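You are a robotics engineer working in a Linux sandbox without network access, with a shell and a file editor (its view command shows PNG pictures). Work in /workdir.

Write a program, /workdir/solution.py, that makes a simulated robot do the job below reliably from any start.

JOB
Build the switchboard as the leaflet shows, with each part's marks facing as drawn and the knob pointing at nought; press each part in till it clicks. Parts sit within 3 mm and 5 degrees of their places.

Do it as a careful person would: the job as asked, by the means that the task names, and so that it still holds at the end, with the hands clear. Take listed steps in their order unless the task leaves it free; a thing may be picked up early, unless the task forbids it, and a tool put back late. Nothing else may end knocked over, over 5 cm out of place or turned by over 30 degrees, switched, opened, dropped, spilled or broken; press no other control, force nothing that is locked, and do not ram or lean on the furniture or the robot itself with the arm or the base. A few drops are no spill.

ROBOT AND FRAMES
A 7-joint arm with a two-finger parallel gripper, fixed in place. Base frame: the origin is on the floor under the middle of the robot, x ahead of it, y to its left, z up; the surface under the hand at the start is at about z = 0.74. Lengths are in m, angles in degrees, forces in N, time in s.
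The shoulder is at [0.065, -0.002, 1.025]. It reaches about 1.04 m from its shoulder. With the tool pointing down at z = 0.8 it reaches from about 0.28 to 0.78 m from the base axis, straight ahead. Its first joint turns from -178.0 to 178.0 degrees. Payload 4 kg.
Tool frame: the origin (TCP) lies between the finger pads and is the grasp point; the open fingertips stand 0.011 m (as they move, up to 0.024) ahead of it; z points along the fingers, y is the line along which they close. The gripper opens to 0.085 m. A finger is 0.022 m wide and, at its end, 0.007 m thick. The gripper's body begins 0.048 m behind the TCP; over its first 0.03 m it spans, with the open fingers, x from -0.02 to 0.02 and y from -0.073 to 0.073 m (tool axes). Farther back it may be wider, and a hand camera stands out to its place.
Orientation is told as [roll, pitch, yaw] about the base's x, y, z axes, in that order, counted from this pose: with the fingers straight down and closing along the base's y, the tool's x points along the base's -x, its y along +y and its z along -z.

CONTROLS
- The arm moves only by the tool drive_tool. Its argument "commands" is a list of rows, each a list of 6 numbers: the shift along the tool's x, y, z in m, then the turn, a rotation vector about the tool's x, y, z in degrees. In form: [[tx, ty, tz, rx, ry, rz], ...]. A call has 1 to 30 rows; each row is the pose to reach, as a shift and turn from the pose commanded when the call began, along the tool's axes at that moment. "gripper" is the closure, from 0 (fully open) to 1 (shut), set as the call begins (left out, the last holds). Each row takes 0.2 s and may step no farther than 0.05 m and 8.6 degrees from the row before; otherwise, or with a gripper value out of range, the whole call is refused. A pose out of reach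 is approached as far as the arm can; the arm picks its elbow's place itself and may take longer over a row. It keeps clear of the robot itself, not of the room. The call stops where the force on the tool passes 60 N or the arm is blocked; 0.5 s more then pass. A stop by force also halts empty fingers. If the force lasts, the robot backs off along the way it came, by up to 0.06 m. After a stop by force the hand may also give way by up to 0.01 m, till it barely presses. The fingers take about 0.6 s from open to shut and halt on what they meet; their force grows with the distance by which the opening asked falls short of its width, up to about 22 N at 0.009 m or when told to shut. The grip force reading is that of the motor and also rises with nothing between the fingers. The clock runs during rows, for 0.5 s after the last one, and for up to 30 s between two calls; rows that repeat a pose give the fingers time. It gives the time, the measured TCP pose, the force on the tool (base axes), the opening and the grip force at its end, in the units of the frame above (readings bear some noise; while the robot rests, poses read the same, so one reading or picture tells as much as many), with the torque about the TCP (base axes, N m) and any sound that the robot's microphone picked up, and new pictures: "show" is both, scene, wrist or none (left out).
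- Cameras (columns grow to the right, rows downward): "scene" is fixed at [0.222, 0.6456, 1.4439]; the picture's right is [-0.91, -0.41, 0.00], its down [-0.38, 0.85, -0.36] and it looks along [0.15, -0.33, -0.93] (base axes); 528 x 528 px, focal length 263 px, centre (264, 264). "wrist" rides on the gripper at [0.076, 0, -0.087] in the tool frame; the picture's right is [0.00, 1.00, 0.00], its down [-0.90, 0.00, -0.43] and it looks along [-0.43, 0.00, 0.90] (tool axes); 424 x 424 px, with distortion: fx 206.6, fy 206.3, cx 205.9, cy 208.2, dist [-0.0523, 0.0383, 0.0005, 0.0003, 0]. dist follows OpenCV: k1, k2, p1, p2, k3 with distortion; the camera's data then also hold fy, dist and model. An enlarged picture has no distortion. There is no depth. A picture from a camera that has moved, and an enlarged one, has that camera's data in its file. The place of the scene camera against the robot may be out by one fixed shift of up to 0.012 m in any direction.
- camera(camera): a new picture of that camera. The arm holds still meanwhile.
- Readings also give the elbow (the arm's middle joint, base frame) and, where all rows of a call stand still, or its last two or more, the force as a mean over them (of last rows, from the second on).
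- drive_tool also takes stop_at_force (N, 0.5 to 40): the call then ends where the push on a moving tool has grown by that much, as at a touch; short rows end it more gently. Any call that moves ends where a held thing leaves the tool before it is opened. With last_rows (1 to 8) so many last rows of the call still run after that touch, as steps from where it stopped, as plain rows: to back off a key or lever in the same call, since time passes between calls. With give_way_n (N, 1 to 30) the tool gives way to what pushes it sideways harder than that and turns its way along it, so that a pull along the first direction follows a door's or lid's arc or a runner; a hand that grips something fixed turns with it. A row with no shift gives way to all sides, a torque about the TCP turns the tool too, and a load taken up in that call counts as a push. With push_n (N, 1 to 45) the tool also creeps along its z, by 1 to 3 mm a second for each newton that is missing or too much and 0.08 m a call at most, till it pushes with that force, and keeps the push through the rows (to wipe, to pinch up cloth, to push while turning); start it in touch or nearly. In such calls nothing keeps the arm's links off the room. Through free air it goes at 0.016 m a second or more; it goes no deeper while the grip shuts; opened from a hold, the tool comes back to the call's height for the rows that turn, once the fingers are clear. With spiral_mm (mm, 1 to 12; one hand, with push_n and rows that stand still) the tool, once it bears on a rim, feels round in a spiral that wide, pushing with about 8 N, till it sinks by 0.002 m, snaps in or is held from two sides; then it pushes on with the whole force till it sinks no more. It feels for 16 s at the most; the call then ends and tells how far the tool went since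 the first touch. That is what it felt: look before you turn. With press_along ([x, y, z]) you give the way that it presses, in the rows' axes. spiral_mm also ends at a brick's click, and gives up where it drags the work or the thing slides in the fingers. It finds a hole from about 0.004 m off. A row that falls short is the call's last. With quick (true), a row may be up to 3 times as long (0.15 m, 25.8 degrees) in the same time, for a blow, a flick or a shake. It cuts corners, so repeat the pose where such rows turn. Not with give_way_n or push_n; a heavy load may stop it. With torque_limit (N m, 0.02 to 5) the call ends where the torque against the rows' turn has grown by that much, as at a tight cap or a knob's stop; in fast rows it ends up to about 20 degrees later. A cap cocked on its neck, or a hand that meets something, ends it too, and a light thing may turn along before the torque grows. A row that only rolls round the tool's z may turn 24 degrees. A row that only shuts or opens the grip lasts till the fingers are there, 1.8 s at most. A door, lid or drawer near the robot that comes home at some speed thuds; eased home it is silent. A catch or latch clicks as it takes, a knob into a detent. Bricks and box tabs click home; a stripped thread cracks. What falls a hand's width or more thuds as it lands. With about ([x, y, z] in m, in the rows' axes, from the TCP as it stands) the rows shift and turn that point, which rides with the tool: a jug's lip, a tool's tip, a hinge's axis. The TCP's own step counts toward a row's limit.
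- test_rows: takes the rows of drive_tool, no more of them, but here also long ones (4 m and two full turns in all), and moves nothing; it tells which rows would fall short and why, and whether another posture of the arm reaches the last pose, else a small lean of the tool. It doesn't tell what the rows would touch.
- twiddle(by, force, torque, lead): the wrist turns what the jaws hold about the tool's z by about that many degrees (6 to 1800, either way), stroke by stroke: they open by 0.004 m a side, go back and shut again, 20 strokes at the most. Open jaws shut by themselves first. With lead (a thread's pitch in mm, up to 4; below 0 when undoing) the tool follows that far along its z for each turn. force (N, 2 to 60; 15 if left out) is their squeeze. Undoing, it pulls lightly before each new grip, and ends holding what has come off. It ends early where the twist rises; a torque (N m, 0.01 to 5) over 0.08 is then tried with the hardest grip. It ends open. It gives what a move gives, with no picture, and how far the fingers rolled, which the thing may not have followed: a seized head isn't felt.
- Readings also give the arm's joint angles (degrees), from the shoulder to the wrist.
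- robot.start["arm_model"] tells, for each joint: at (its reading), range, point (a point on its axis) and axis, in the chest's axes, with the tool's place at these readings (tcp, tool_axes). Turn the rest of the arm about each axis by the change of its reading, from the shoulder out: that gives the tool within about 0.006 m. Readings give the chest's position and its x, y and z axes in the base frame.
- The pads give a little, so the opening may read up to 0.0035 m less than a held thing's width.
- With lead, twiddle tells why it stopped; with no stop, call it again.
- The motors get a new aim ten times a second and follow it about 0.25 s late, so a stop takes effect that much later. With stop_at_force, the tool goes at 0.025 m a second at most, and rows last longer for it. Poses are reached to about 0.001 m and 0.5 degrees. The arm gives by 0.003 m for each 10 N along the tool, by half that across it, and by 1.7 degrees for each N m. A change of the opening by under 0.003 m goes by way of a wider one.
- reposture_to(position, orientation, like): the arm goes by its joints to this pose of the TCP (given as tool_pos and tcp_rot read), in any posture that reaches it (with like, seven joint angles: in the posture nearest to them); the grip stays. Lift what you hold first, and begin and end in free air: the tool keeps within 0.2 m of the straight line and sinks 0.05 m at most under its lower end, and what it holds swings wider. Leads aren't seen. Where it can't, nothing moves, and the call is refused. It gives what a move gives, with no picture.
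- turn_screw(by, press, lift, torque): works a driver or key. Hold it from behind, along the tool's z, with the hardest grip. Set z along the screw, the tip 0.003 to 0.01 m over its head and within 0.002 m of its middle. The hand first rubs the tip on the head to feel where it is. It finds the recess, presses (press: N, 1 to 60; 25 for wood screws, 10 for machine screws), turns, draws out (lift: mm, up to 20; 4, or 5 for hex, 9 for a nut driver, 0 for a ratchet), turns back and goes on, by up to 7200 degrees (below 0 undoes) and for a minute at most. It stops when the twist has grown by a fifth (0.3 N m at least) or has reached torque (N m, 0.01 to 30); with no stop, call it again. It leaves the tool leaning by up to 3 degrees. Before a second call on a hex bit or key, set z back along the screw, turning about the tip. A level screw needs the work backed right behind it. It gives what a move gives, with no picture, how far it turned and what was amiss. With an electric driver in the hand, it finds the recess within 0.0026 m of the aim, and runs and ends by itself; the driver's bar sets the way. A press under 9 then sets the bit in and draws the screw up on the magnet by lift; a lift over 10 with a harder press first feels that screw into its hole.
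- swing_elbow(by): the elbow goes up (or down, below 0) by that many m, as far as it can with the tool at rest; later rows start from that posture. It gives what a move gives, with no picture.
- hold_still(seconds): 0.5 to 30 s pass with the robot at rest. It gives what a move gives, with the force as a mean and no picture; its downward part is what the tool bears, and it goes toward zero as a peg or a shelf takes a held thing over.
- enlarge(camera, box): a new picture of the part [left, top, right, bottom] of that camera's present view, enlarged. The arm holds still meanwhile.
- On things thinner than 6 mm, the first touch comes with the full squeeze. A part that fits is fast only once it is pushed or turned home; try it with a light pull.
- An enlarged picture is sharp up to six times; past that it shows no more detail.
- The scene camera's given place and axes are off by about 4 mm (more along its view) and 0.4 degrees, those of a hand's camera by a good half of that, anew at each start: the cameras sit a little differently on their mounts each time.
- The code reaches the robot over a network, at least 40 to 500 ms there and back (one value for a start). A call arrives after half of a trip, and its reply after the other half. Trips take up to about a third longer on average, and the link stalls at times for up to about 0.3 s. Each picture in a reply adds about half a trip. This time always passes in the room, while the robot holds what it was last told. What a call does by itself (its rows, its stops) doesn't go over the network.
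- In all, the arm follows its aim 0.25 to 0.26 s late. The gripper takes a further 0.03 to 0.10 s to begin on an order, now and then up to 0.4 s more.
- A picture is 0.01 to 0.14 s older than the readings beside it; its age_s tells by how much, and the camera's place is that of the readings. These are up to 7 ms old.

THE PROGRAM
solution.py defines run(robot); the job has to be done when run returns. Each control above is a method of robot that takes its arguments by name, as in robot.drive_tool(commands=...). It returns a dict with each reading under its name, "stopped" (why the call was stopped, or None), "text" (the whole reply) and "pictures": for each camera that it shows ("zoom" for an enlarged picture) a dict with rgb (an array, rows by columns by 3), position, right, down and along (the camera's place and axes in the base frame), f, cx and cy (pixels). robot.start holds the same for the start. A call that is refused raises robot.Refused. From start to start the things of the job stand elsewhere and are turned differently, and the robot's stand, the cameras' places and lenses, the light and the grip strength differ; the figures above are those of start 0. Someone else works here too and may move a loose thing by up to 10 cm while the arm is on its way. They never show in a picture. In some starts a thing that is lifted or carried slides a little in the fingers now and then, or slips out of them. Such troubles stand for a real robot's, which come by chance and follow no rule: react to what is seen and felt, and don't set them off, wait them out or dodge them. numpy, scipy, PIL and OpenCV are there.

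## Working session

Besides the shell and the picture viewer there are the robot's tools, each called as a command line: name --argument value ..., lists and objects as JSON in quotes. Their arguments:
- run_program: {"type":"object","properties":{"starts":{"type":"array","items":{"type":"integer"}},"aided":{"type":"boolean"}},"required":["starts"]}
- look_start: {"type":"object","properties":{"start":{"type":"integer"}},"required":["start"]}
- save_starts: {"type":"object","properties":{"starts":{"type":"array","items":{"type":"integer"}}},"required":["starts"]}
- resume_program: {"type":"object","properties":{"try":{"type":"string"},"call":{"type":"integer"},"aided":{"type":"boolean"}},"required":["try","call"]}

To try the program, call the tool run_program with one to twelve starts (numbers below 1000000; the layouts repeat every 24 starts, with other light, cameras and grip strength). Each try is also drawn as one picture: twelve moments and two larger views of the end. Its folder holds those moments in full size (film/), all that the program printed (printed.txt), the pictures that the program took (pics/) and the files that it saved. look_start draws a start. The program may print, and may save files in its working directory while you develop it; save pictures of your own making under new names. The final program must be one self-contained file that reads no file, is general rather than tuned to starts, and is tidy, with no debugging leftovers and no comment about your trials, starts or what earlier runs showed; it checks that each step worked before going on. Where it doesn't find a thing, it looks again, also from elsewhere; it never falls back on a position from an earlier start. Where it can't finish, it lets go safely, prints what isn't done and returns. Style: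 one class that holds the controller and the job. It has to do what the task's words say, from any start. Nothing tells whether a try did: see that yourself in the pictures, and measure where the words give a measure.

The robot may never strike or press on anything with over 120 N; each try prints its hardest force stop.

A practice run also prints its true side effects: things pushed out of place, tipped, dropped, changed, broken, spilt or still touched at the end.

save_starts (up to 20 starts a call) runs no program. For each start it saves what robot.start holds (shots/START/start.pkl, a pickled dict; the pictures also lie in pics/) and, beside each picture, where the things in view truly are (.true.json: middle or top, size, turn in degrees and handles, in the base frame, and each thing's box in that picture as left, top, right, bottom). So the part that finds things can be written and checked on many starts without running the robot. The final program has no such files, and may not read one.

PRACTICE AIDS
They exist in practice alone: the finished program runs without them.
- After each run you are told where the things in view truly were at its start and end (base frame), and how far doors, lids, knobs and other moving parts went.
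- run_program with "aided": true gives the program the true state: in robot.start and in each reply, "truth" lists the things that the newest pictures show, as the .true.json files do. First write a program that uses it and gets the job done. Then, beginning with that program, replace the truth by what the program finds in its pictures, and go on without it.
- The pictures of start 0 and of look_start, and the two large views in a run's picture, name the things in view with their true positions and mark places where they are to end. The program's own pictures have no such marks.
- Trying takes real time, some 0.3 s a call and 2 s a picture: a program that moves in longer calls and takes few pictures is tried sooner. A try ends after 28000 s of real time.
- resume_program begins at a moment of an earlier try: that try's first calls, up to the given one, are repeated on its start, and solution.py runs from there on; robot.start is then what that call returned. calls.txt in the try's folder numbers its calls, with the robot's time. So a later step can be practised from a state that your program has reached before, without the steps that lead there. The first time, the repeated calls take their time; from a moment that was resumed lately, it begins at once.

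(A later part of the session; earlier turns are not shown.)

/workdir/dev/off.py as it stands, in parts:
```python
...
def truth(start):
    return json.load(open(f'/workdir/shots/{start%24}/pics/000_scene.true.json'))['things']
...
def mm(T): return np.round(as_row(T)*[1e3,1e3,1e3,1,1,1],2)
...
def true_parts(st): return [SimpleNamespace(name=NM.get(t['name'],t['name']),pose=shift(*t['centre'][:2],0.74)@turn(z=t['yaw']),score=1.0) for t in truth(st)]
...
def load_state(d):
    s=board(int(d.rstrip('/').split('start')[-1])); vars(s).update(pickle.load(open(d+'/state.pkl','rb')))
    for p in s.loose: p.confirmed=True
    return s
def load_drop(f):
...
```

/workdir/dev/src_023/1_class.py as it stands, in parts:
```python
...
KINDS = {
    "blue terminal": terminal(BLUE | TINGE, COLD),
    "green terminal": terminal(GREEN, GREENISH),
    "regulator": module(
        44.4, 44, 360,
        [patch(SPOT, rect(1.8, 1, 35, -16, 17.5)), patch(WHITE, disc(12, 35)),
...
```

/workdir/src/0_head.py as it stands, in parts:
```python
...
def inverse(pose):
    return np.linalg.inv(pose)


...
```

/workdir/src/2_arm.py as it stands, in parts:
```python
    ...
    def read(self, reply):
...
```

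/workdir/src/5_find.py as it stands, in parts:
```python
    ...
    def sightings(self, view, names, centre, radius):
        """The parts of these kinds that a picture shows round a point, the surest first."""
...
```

```bash
cd /workdir && cat dev/off.py dev/t11.py dev/t15.py dev/e_drop.py dev/ls.py dev/sub.py
```

```text
"""offline helpers: build a Switchboard without robot, load views of a run"""
import glob,json,pickle,sys,re
from PIL import Image
exec(''.join(open(f).read() for f in sorted(glob.glob('/workdir/src/*.py'))))
def log(*a,**k): pass
def board(start):
    return Switchboard(SimpleNamespace(start=pickle.load(open(f'/workdir/shots/{start%24}/start.pkl','rb'))))
def view(s,f,width=0.085):
    c=json.load(open(f[:-4]+'.json')); c['rgb']=np.array(Image.open(f).convert('RGB'))
    s.tool=s.camera_pose(c)@inverse(s.mount); s.width=width
    return s.as_view(c)
def truth(start):
    return json.load(open(f'/workdir/shots/{start%24}/pics/000_scene.true.json'))['things']
PAL=np.array([[110,80,50],[255,255,255],[0,0,0],[255,0,0],[255,128,0],[255,255,0],[0,200,0],[0,80,255],[170,190,140],[255,0,255]],'u1')
def labelpic(v): return np.where((v.labels&SPOT>0)[...,None]&(v.labels&(TABLE|DARK|BEIGE)>0)[...,None]|(v.labels==SPOT)[...,None],np.array([0,255,255],'u1'),PAL[np.log2(np.maximum(v.labels&ANY,1)).astype(int)+9*(v.labels==0)])
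def grid(ims,cols,sz,out='/workdir/dev/a.png'):
    ims=[cv2.resize(np.clip(i,0,255).astype('u1'),(sz,sz),interpolation=cv2.INTER_AREA) for i in ims]
    ims+=[ims[0]*0]*(-len(ims)%cols)
    Image.fromarray(np.vstack([np.hstack(ims[i:i+cols]) for i in range(0,len(ims),cols)])).save(out)
def overlay(s,v,name,pose,reach=1.0,k=2,gain=1.3):
    im=cv2.resize(np.clip(v.rgb*gain,0,255).astype('u1'),None,fx=k,fy=k,interpolation=cv2.INTER_CUBIC)
    for o in KINDS[name].edges:
        P,px,n,f=s.trace(v,o,pose,reach); uv=s.project(v,apply(pose,P)); r=abs(((uv-px)*n).sum(1))
        for p,ff,rr in zip(uv,f,r): cv2.circle(im,tuple(((p+.5)*k-.5).round().astype(int)),2,(0,255,0) if ff and rr<0.4 else (255,255,0) if ff else (255,0,0),-1)
    return im
def kept(d):
    out=[]
    for f in sorted(glob.glob(d+'/keep*.pkl')):
        tag,v,name,pose=pickle.load(open(f,'rb'))[:4]; v=SimpleNamespace(**v); v.rgb=v.rgb.astype('f4'); out.append((tag,v,name,pose))
    return out
def kfit(s,v,name,pose,slack,reaches=(2.5,1.2,0.6)):
    s.mount_error=inverse(v.told)@v.pose; return s.fit([v],name,pose,slack,reaches)
def mm(T): return np.round(as_row(T)*[1e3,1e3,1e3,1,1,1],2)
def replay(d):
    """board with calibration of a run (from its log) and the list of its zoom pictures"""
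    st=int(d.rstrip('/').split('start')[-1]); s=board(st)
    line=[l for l in open(d+'/log.txt') if l.startswith('box')][0]
    B,E=[np.array(x.split(),float)*[1e-3,1e-3,1e-3,1,1,1] for x in re.findall(r'\[(.*?)\]',line)[:2]]
    c=json.load(open(d+'/pics/000_wrist.json'))
    s.board=from_row(B); s.table=B[2]
    fs=sorted(glob.glob(d+'/pics/*zoom.png')); view(s,fs[0]); s.mount_error=from_row(E)
    return s,fs
def resurvey(d):
    s,fs=replay(d); k=len(fs)
    # survey pictures: the 12 whose camera looks at the survey points
    for x,y in SURVEY:
        P=apply(s.board,[x,y,0]); want=s.viewpoint(P,0.4)
        if want is None: print('no view',x,y); continue
        for f in fs[:30]:
            c=json.load(open(f[:-4]+'.json'))
            if np.linalg.norm(np.array(c['position'])-(want@s.mount)[:3,3])<0.004:
                s.notice(view(s,f),P,0.22); break
    return s
NM={'green earth terminal':'green terminal','blue neutral terminal':'blue terminal','grid frame':'frame','socket module':'socket','rocker switch':'rocker','fan regulator':'regulator','red indicator':'indicator','usb module':'usb','regulator knob':'knob','cover plate':'cover'}
def true_parts(st): return [SimpleNamespace(name=NM.get(t['name'],t['name']),pose=shift(*t['centre'][:2],0.74)@turn(z=t['yaw']),score=1.0) for t in truth(st)]
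def survey_views(d):
    s,fs=replay(d); out=[]
    for x,y in SURVEY:
        P=apply(s.board,[x,y,0]); want=s.viewpoint(P,0.4)
        if want is None: continue
        for f in fs[:30]:
            c=json.load(open(f[:-4]+'.json'))
            if np.linalg.norm(np.array(c['position'])-(want@s.mount)[:3,3])<0.004: out.append((view(s,f),P)); break
    return s,out
def crop(s,v,pose,im,r=0.04,k=1,sz=200):
    c=(s.project(v,apply(pose,[0,0,0.012]))+.5)*k; h=r*v.f/np.linalg.norm(v.pose[:3,3]-pose[:3,3])*k; z=sz/2/h
    return cv2.warpAffine(np.clip(im,0,255).astype('u1'),np.array([[z,0,sz/2-z*c[0]],[0,z,sz/2-z*c[1]]]),(sz,sz),flags=cv2.INTER_NEAREST)
def load_state(d):
    s=board(int(d.rstrip('/').split('start')[-1])); vars(s).update(pickle.load(open(d+'/state.pkl','rb')))
    for p in s.loose: p.confirmed=True
    return s
def load_drop(f):
    d=pickle.load(open(f,'rb')); s=board(int(f.split('start')[-1].split('/')[0]))
    for k in ('loose','fitted','board','table','mount_error','table_colour','mount'): setattr(s,k,d[k])
    V=[SimpleNamespace(**v) for v in d['views']]
    for v in V:
        v.rgb=v.rgb.astype('f4'); dist=(v.pose[2,3]-s.table-0.03)/max(-v.pose[2,2],0.3); v.labels=s.label(v.rgb,v.labels>0,int(0.007*v.f/dist)*2+1)
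    T=[t for t in (d['truth'] or []) if NM.get(t['name'],t['name'])==d['name']]
    known=[p.pose[:3,3] for p in s.loose+s.fitted if p.name==d['name']]
    T=[t for t in T if all(np.linalg.norm(np.array(t['centre'][:2])-k[:2])>0.004 for k in known)]
    t=min(T,key=lambda t:np.linalg.norm(np.array(t['centre'])-d['point'])) if T else None
    return s,d,V,t
def wire(s,v,name,pose,k=2,gain=1.3,im=None):
    if im is None: im=cv2.resize(np.clip(v.rgb*gain,0,255).astype('u1'),None,fx=k,fy=k,interpolation=cv2.INTER_CUBIC)
    for i,b in enumerate(KINDS[name].blocks):
        B=skin([b],np.linalg.norm(KINDS[name].size)/50); eye=apply(inverse(pose),v.pose[:3,3])
        m=B.on_edge&(((eye-B.points)*B.normals).max(1)>0)
        for p in s.project(v,apply(pose,B.points[m])): cv2.circle(im,tuple(((p+.5)*k-.5).round().astype(int)),1,(255,0,0) if i==0 else (0,255,0),-1)
    return im
"""planner coverage: every step of saved states, with the part moved at random by up to 10 cm"""
exec(open('dev/off.py').read())
from multiprocessing import Pool
import time
def gap(s,a,b):
    return min(s.gap_to(p.name,p.pose,apply(q.pose,spread(rect(*KINDS[q.name].size[:2]/2/MM,0),40)[0] if q.name!='knob' else disc(15,0))).min() for p,q in ((a,b),(b,a)))
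def job(a):
    d,seed=a; rng=np.random.default_rng(seed); s=load_state(d); out=[]; n=0
    s.loose=[p for p in s.loose if p.score>0.5 or 'term' in p.name]
    for name,place,h in STEPS:
        c=[p for p in s.loose if p.name==name]; seat=s.board@shift(*MM*np.array(place))
        if c:
            p=max(c,key=lambda p:p.score); p0=p.pose
            for _ in range(200*(seed>0)):
                a=rng.uniform(0,7); p.pose=shift(*rng.uniform(.03,.1)*np.array([np.cos(a),np.sin(a)]))@p0@turn(z=rng.uniform(-20,20))
                loc=apply(inverse(s.board),p.pose[:3,3])
                if s.polar(p.pose@TOOL_DOWN)[1]<0.9 and -0.37<loc[1]<0.24 and all(gap(s,p,o)>0.005 for o in s.loose+[SimpleNamespace(name='box',pose=s.board)] if o is not p): break
                p.pose=p0
            t0=time.time(); pl=s.plan_fitting(p,seat); n+=1
            if pl is None:
                for sp in [apply(s.board,[0,0,.045])] if name=='frame' else s.free_spots(p)[:2]:
                    pl=s.plan_staging(p,sp,seat)
                    if pl: break
            if pl is None or time.time()-t0>12: out.append('%s %d %s %s r%.2f tw%.0f %s near %s %.0fs'%(d[-2:],seed,'FAIL' if pl is None else 'slow',name,*s.polar(p.pose@TOOL_DOWN)[[1,3]],mm(inverse(s.board)@p.pose)[[0,1,5]].round(),[(o.name[:5],int(1e3*gap(s,p,o))) for o in s.loose+[SimpleNamespace(name='box',pose=s.board)] if o is not p and gap(s,p,o)<0.03],time.time()-t0))
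            s.forget(p)
        s.fitted.append(SimpleNamespace(name=name,pose=seat))
    return n,out
if __name__=='__main__':
    ds=[d[:-10] for d in sorted(glob.glob(sys.argv[1]+'/state.pkl'))]
    R=Pool(2).map(job,[(d,k) for d in ds for k in range(int(sys.argv[2]),int(sys.argv[3]))],1)
    print(sum(r[0] for r in R)); print('\n'.join(x for r in R for x in r[1]))
exec(open('dev/off.py').read())
import time
from multiprocessing import Pool
F=sorted(glob.glob('runs/025_*/drop*.pkl'))
def job(i):
    s,d,V,t=load_drop(F[i]); n=d['name']; t0=time.time(); big=KINDS[n].size[0]>.1
    # earlier drops of this run count as known things where they were located
    L=[s.compare(v) for v in V]; st=s.strays(V[0],n,d['point']-[0,0,.02],0.25 if big else .16)
    if t: st=[np.array(t['centre'])+[.015,-.015,0]]
    if not st: return '%d %s no strays'%(i,n),[V[0].rgb*0]*2
    p=s.locate(n,V,L,st[0]); pose,sc=p.pose,p.score
    if pose is None: return '%d %s none'%(i,n),[V[0].rgb*0]*2
    c=apply(pose,[0,0,KINDS[n].size[2]/2]); r=0.2 if big else 0.05
    msg='%d %s %.2f up %s err %s %.0fs'%(i,n,sc,pose[2,:3].round(2),t and ((c-t['centre'])*1e3).round(),time.time()-t0)
    return msg,[crop(s,v,shift(*c-[0,0,.012]),wire(s,v,n,pose),r,2) for v in V[:2]]
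if __name__=='__main__':
    R=Pool(2).map(job,[int(a) for a in sys.argv[1:]] or range(len(F)),1)
    print('\n'.join(r[0] for r in R)); grid([x for r in R for x in r[1]],8,200)

import pickle, json
def run(robot):
    import os
    st=int(os.getcwd().split('start')[-1]); rng=np.random.default_rng(st)
    K,drops={
     60:(0,'blue terminal:B,green terminal:T,fuse carrier:T,knob:T,rocker:T,socket:T,usb:T,frame:P,cover:P'),
     61:(0,'green terminal:B,blue terminal:T,fuse carrier:T,knob:T,bell push:T,regulator:T,indicator:T,fuse module:T,frame:E'),
     62:(3,'regulator:W,rocker:W,rocker:B,usb:W,socket:T,rocker:T,knob:T,fuse carrier:T'),
     63:(6,'rocker:W,rocker:B,usb:W,bell push:B,indicator:T,fuse module:T,knob:T'),
     64:(4,'socket:W,socket:B,rocker:W,rocker:W,usb:T,usb:T,fuse carrier:T'),
     65:(10,'rocker:B,usb:W,usb:B,indicator:W,bell push:T,fuse carrier:B,knob:B,cover:E'),
    }[st]
    s=Switchboard(robot); s.find_box(); s.survey()
    for name,place,height in STEPS[:K]: s.install(name,s.board@shift(*MM*np.array(place)),height*MM)
    fallen=[]; xs=list(rng.permutation([-0.07,0,0.07]))+[0.035,-0.035]
    for n,item in enumerate(drops.split(',')):
        name,where=item.split(':')
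        c=[p for p in s.loose if p.name==name]
        if not c: continue
        part=min(c,key=lambda p:s.polar(p.pose@TOOL_DOWN)[1])
        if where=='T':
            spots=s.free_spots(part); spot=spots[rng.integers(len(spots))]
        elif where=='P': spot=min([p for p in s.loose if p is not part],key=lambda p:np.linalg.norm(p.pose[:3,3]-part.pose[:3,3])+5*max(0,s.polar(p.pose@TOOL_DOWN)[1]-0.62)).pose[:3,3]
        elif where=='E': spot=apply(s.board,[rng.uniform(-.03,.03),-0.095,0])
        else: spot=apply(s.board,[xs.pop(0),rng.uniform(-.05,.05) if where=='B' else -0.0375+rng.uniform(-.012,.012),0])
        plan=None
        for grasp in s.grasps(part,False)[:6]:
            for _ in range(20):
                goal=shift(*spot)@turn(z=yaw_of(s.board)+rng.uniform(-25,25)+180*rng.integers(2) if where in 'WE' else rng.uniform(0,360))
                if s.can_carry(part,goal,grasp): plan=grasp,goal; break
            if plan: break
        if not plan: continue
        hold=s.take(part,grasp)
        if hold is None or not s.carry(name,goal,hold): continue
        if where=='T':
            for _ in range(20):
                a=rng.uniform(0,7); t=shift(*s.aim[:3,3]+[0,0,0.01])@turn(*rng.uniform(20,50)*np.array([np.cos(a),np.sin(a),0]))@shift(*-s.aim[:3,3])@s.aim
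                if s.posture(t) is not None and (t@s.mount)[2,3]>s.table+0.1: s.move(t); break
        s.open_to(0.085); s.rise(0.16)
        views=[]; point=spot+[0,0,0.02]; big=KINDS[name].size[0]>0.1; truth=None
        for lean in ((0,0),(28,4),(-28,4),(0,30)):
            tool=s.viewpoint(point,0.4 if big else 0.3,*lean)
            if tool is None: continue
            s.travel(tool)
            orig=s.robot.enlarge; box=[]
            class R:
                def __getattr__(self,k): return getattr(robot,k)
                def enlarge(self,**k): r=orig(**k); box.append(r.get('truth')); return r
            s.robot=R(); v=s.look(point,0.25 if big else 0.16); s.robot=robot
            truth=truth or box[0]
            views.append(dict(vars(v),rgb=v.rgb.astype('f2')))
        pickle.dump(dict(name=name,where=where,point=point,views=views,truth=truth,fallen=list(fallen),**{k:getattr(s,k) for k in ('loose','fitted','board','table','mount_error','table_colour','mount')}),open('drop%02d.pkl'%n,'wb'))
        fallen.append(name)
"""compact log: python3 dev/ls.py runs/020*  -> only unusual lines"""
import sys,re,numpy as np
for d in sys.argv[1:]:
    print('==',d); cur=''; n=0; sp=0
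    for l in open(d+'/log.txt'):
        l=l.rstrip(); v=[np.array(x.split(),float) for x in re.findall(r'\[([-\d. e+]+)\]',l)]
        w=l.split()
        if l.startswith('box'): print(l.split(']')[0]); continue
        if l.startswith('[('): print('  weak',[x for x in eval(l) if x[1]<0.65],len(eval(l))); continue
        if l.startswith(' stage'): cur=l; print(' stage',v[0][[1,3,4,5]],' '.join(l.split(']')[1].split())); continue
        if not l.startswith(' ') and not l.startswith('DONE'): cur=' '.join(w[:3]); n+=1; continue
        odd=True
        if w[0]=='pre': odd=abs(v[0]).max()>2 or float(w[-1])<0.6
        elif w[0]=='grip': odd=abs(v[0]).max()>1.2 or abs(float(w[-1]))>0.0015
        elif w[0]=='hand': odd=abs(v[0]).max()>2 or float(w[-1])<0.55
        elif w[0]=='touch': odd='snap' in l and abs(v[0][2])>1.2
        elif w[0]=='SPIRAL': sp+=1; odd=False
        elif w[0] in('round','HIGHER'): odd=False
        elif w[0]=='down': odd=abs(v[0]).max()>1.5
        if odd: print('  ',cur[:22],'|',l.strip()[:170])
    print('  picks',n,'spirals',sp)
def sub(f,a,b):
    f='/workdir/'+f; s=open(f).read(); assert s.count(a)>=1,(f,a); open(f,'w').write(s.replace(a,b))
```

```bash
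cd /workdir && cat > dev/t19.py <<'E'
exec(open('dev/off.py').read())
from multiprocessing import Pool
F=sorted(glob.glob('runs/025_*/drop*.pkl'))
def job(i):
    s,d,V,t=load_drop(F[i]); n=d['name']
    if not t: return '%d %s none'%(i,n)
    c=np.r_[t['centre'][:2],s.table]
    out=s.sightings(V[0],[k for k in KINDS if k!='box'],c,0.05)
    return '%d %s %s z%.0f: %s'%(i,n,d['where'],(t['centre'][2]-s.table)*1e3,[(p.name,round(p.score,2),int(1e3*np.linalg.norm(p.pose[:2,3]-c[:2]))) for p in out if np.linalg.norm(p.pose[:2,3]-c[:2])<0.025])
if __name__=='__main__':
    print('\n'.join(Pool(2).map(job,range(len(F)),1)))
E
python3 dev/t19.py; for d in runs/02[1-4]_*; do python3 dev/ls.py $d | grep weak; done; nproc
```

```text
0 blue terminal B z11: []
1 green terminal T z7: []
2 knob none
3 rocker T z11: []
4 socket T z21: []
5 usb T z11: []
6 frame P z48: []
7 cover none
8 green terminal B z11: []
9 blue terminal T z8: []
10 fuse carrier none
11 knob none
12 bell push T z11: []
13 regulator T z22: []
14 indicator T z11: []
15 frame E z48: []
16 regulator W z63: []
17 rocker W z61: []
18 rocker B z58: [('rocker', 0.48, 7)]
19 usb W z57: []
20 socket T z21: []
21 rocker T z11: []
22 knob none
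23 fuse carrier none
24 rocker W z78: [('rocker', 0.43, 15)]
25 rocker B z78: []
26 usb W z61: []
27 bell push B z66: []
28 indicator T z11: []
29 fuse module T z11: []
30 knob none
31 socket W z67: []
32 socket B z62: []
33 rocker W z59: [('rocker', 0.44, 6)]
34 usb T z11: []
35 rocker B z75: []
36 usb W z60: []
37 usb B z21: []
38 indicator W z11: []
39 bell push T z11: []
40 knob none
41 cover none
  weak [('knob', 0.62), ('green ', 0.63), ('rocker', 0.36), ('blue t', 0.39)] 20
  weak [('blue t', 0.63), ('green ', 0.5), ('regula', 0.36)] 20
  weak [('fuse c', 0.62), ('green ', 0.49), ('rocker', 0.32), ('knob', 0.59), ('knob', 0.35), ('rocker', 0.33), ('regula', 0.31), ('socket', 0.61), ('blue t', 0.61)] 23
  weak [('rocker', 0.36), ('green ', 0.63), ('knob', 0.61), ('knob', 0.4), ('rocker', 0.35), ('fuse m', 0.33), ('rocker', 0.38), ('rocker', 0.34), ('rocker', 0.31)] 25
  weak [('fuse c', 0.64), ('green ', 0.64), ('socket', 0.63), ('knob', 0.6), ('bell p', 0.62), ('knob', 0.33), ('frame', 0.64), ('regula', 0.37), ('regula', 0.35)] 22
  weak [('green ', 0.55), ('knob', 0.4), ('rocker', 0.35), ('rocker', 0.4), ('rocker', 0.34), ('blue t', 0.47)] 23
  weak [('green ', 0.51), ('fuse c', 0.48), ('regula', 0.38), ('frame', 0.48), ('rocker', 0.32), ('blue t', 0.47)] 21
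  weak [('blue t', 0.61), ('green ', 0.54), ('knob', 0.52), ('rocker', 0.37)] 20
  weak [('socket', 0.59), ('knob', 0.62), ('fuse c', 0.64)] 19
  weak [('rocker', 0.42)] 20
  weak [('green ', 0.64), ('indica', 0.51), ('fuse c', 0.64)] 19
  weak [('green ', 0.52)] 19
  weak [('socket', 0.61)] 19
  weak [('socket', 0.61), ('blue t', 0.56), ('frame', 0.57), ('fuse c', 0.52)] 19
  weak [] 19
  weak [('blue t', 0.64)] 19
  weak [] 19
  weak [('knob', 0.55), ('blue t', 0.49)] 19
  weak [('rocker', 0.43)] 20
  weak [('blue t', 0.61), ('knob', 0.58)] 19
  weak [('knob', 0.5)] 19
  weak [('rocker', 0.64), ('knob', 0.62)] 19
  weak [('socket', 0.63), ('fuse c', 0.64)] 19
  weak [('socket', 0.61)] 19
  weak [('rocker', 0.64), ('socket', 0.61), ('blue t', 0.57), ('frame', 0.6), ('fuse c', 0.55)] 19
  weak [('blue t', 0.61), ('knob', 0.61)] 19
  weak [('bell p', 0.58), ('socket', 0.63)] 19
2Traceback (most recent call last):
  File "/workdir/dev/ls.py", line 5, in <module>
    for l in open(d+'/log.txt'):
             ~~~~^^^^^^^^^^^^^^
FileNotFoundError: [Errno 2] No such file or directory: 'runs/021_start36/log.txt'
Traceback (most recent call last):
  File "/workdir/dev/ls.py", line 5, in <module>
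    for l in open(d+'/log.txt'):
             ~~~~^^^^^^^^^^^^^^
FileNotFoundError: [Errno 2] No such file or directory: 'runs/021_start51/log.txt'
```

```bash
cd /workdir && python3 - <<'E'
exec(open('dev/off.py').read())
print([t['name'] for t in truth(0)])
print(truth(0)[0])
import itertools
for d in sorted(glob.glob('runs/02[1-4]_*/state.pkl')):
    s=load_state(d[:-10]); st=int(d.split('start')[-1].split('/')[0])
    P=[(p.name,mm(inverse(s.board)@p.pose)[:2].round()) for p in true_parts(st) if p.name in KINDS and p.name!='box']
    print(st%24,[(n,*map(int,x)) for n,x in P if x[1]>180 and abs(x[0])<330], [(p.name,round(p.score,2),*map(int,mm(inverse(s.board)@p.pose)[:2])) for p in s.loose if mm(inverse(s.board)@p.pose)[1]>230 and abs(mm(inverse(s.board)@p.pose)[0])<330])
E
```

```text
['green earth terminal', 'blue neutral terminal', 'grid frame', 'socket module', 'rocker switch', 'rocker switch', 'fan regulator', 'rocker switch', 'rocker switch', 'fuse module', 'red indicator', 'bell push', 'usb module', 'usb module', 'rocker switch', 'socket module']
{'name': 'green earth terminal', 'centre': [0.252, 0.391, 0.748], 'size': [0.048, 0.014, 0.016], 'yaw': 124.0, 'tilt': 0, 'foot_top_z': [0.74, 0.756], 'box': [289, 262, 298, 280]}
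1 [('socket', 19, 209)] [('rocker', 0.36, 287, 259)]
2 [('green terminal', 75, 229)] [('green terminal', 0.5, 73, 230), ('regulator', 0.36, 66, 293)]
4 [('frame', -276, 251)] [('rocker', 0.32, 246, 258), ('knob', 0.35, 222, 280), ('rocker', 0.33, 115, 262), ('frame', 0.83, -276, 250), ('regulator', 0.31, -136, 320)]
6 [('frame', -297, 199)] [('rocker', 0.36, 237, 257), ('knob', 0.4, 212, 278), ('rocker', 0.35, 106, 256), ('fuse module', 0.33, 183, 258), ('rocker', 0.38, -87, 297), ('rocker', 0.34, -109, 300), ('rocker', 0.31, 26, 293)]
8 [('usb', -6, 197)] [('knob', 0.33, 196, 300), ('regulator', 0.37, -69, 278), ('regulator', 0.35, -144, 318)]
9 [] [('knob', 0.4, 199, 258), ('rocker', 0.35, 94, 238), ('rocker', 0.4, -118, 276), ('rocker', 0.34, -100, 274)]
11 [] [('regulator', 0.38, 40, 287), ('rocker', 0.32, -223, 355)]
13 [] [('rocker', 0.37, 78, 330)]
4 [('frame', -277, 250)] [('frame', 1.0, -277, 250)]
12 [] [('rocker', 0.42, 63, 279)]
3 [('socket', -81, 209)] []
14 [('bell push', 206, 184)] []
15 [] []
16 [('indicator', 73, 193)] []
17 [] []
18 [] []
19 [('fuse module', -76, 201)] []
20 [('usb', 29, 213)] []
21 [] [('rocker', 0.43, -87, 286)]
1 [('socket', 20, 209)] []
2 [('green terminal', 75, 229)] []
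6 [('frame', -295, 202)] []
8 [('usb', -4, 198)] []
15 [] []
16 [('indicator', 73, 194)] []
1 [('socket', 19, 209)] []
8 [('usb', -4, 198)] []
```

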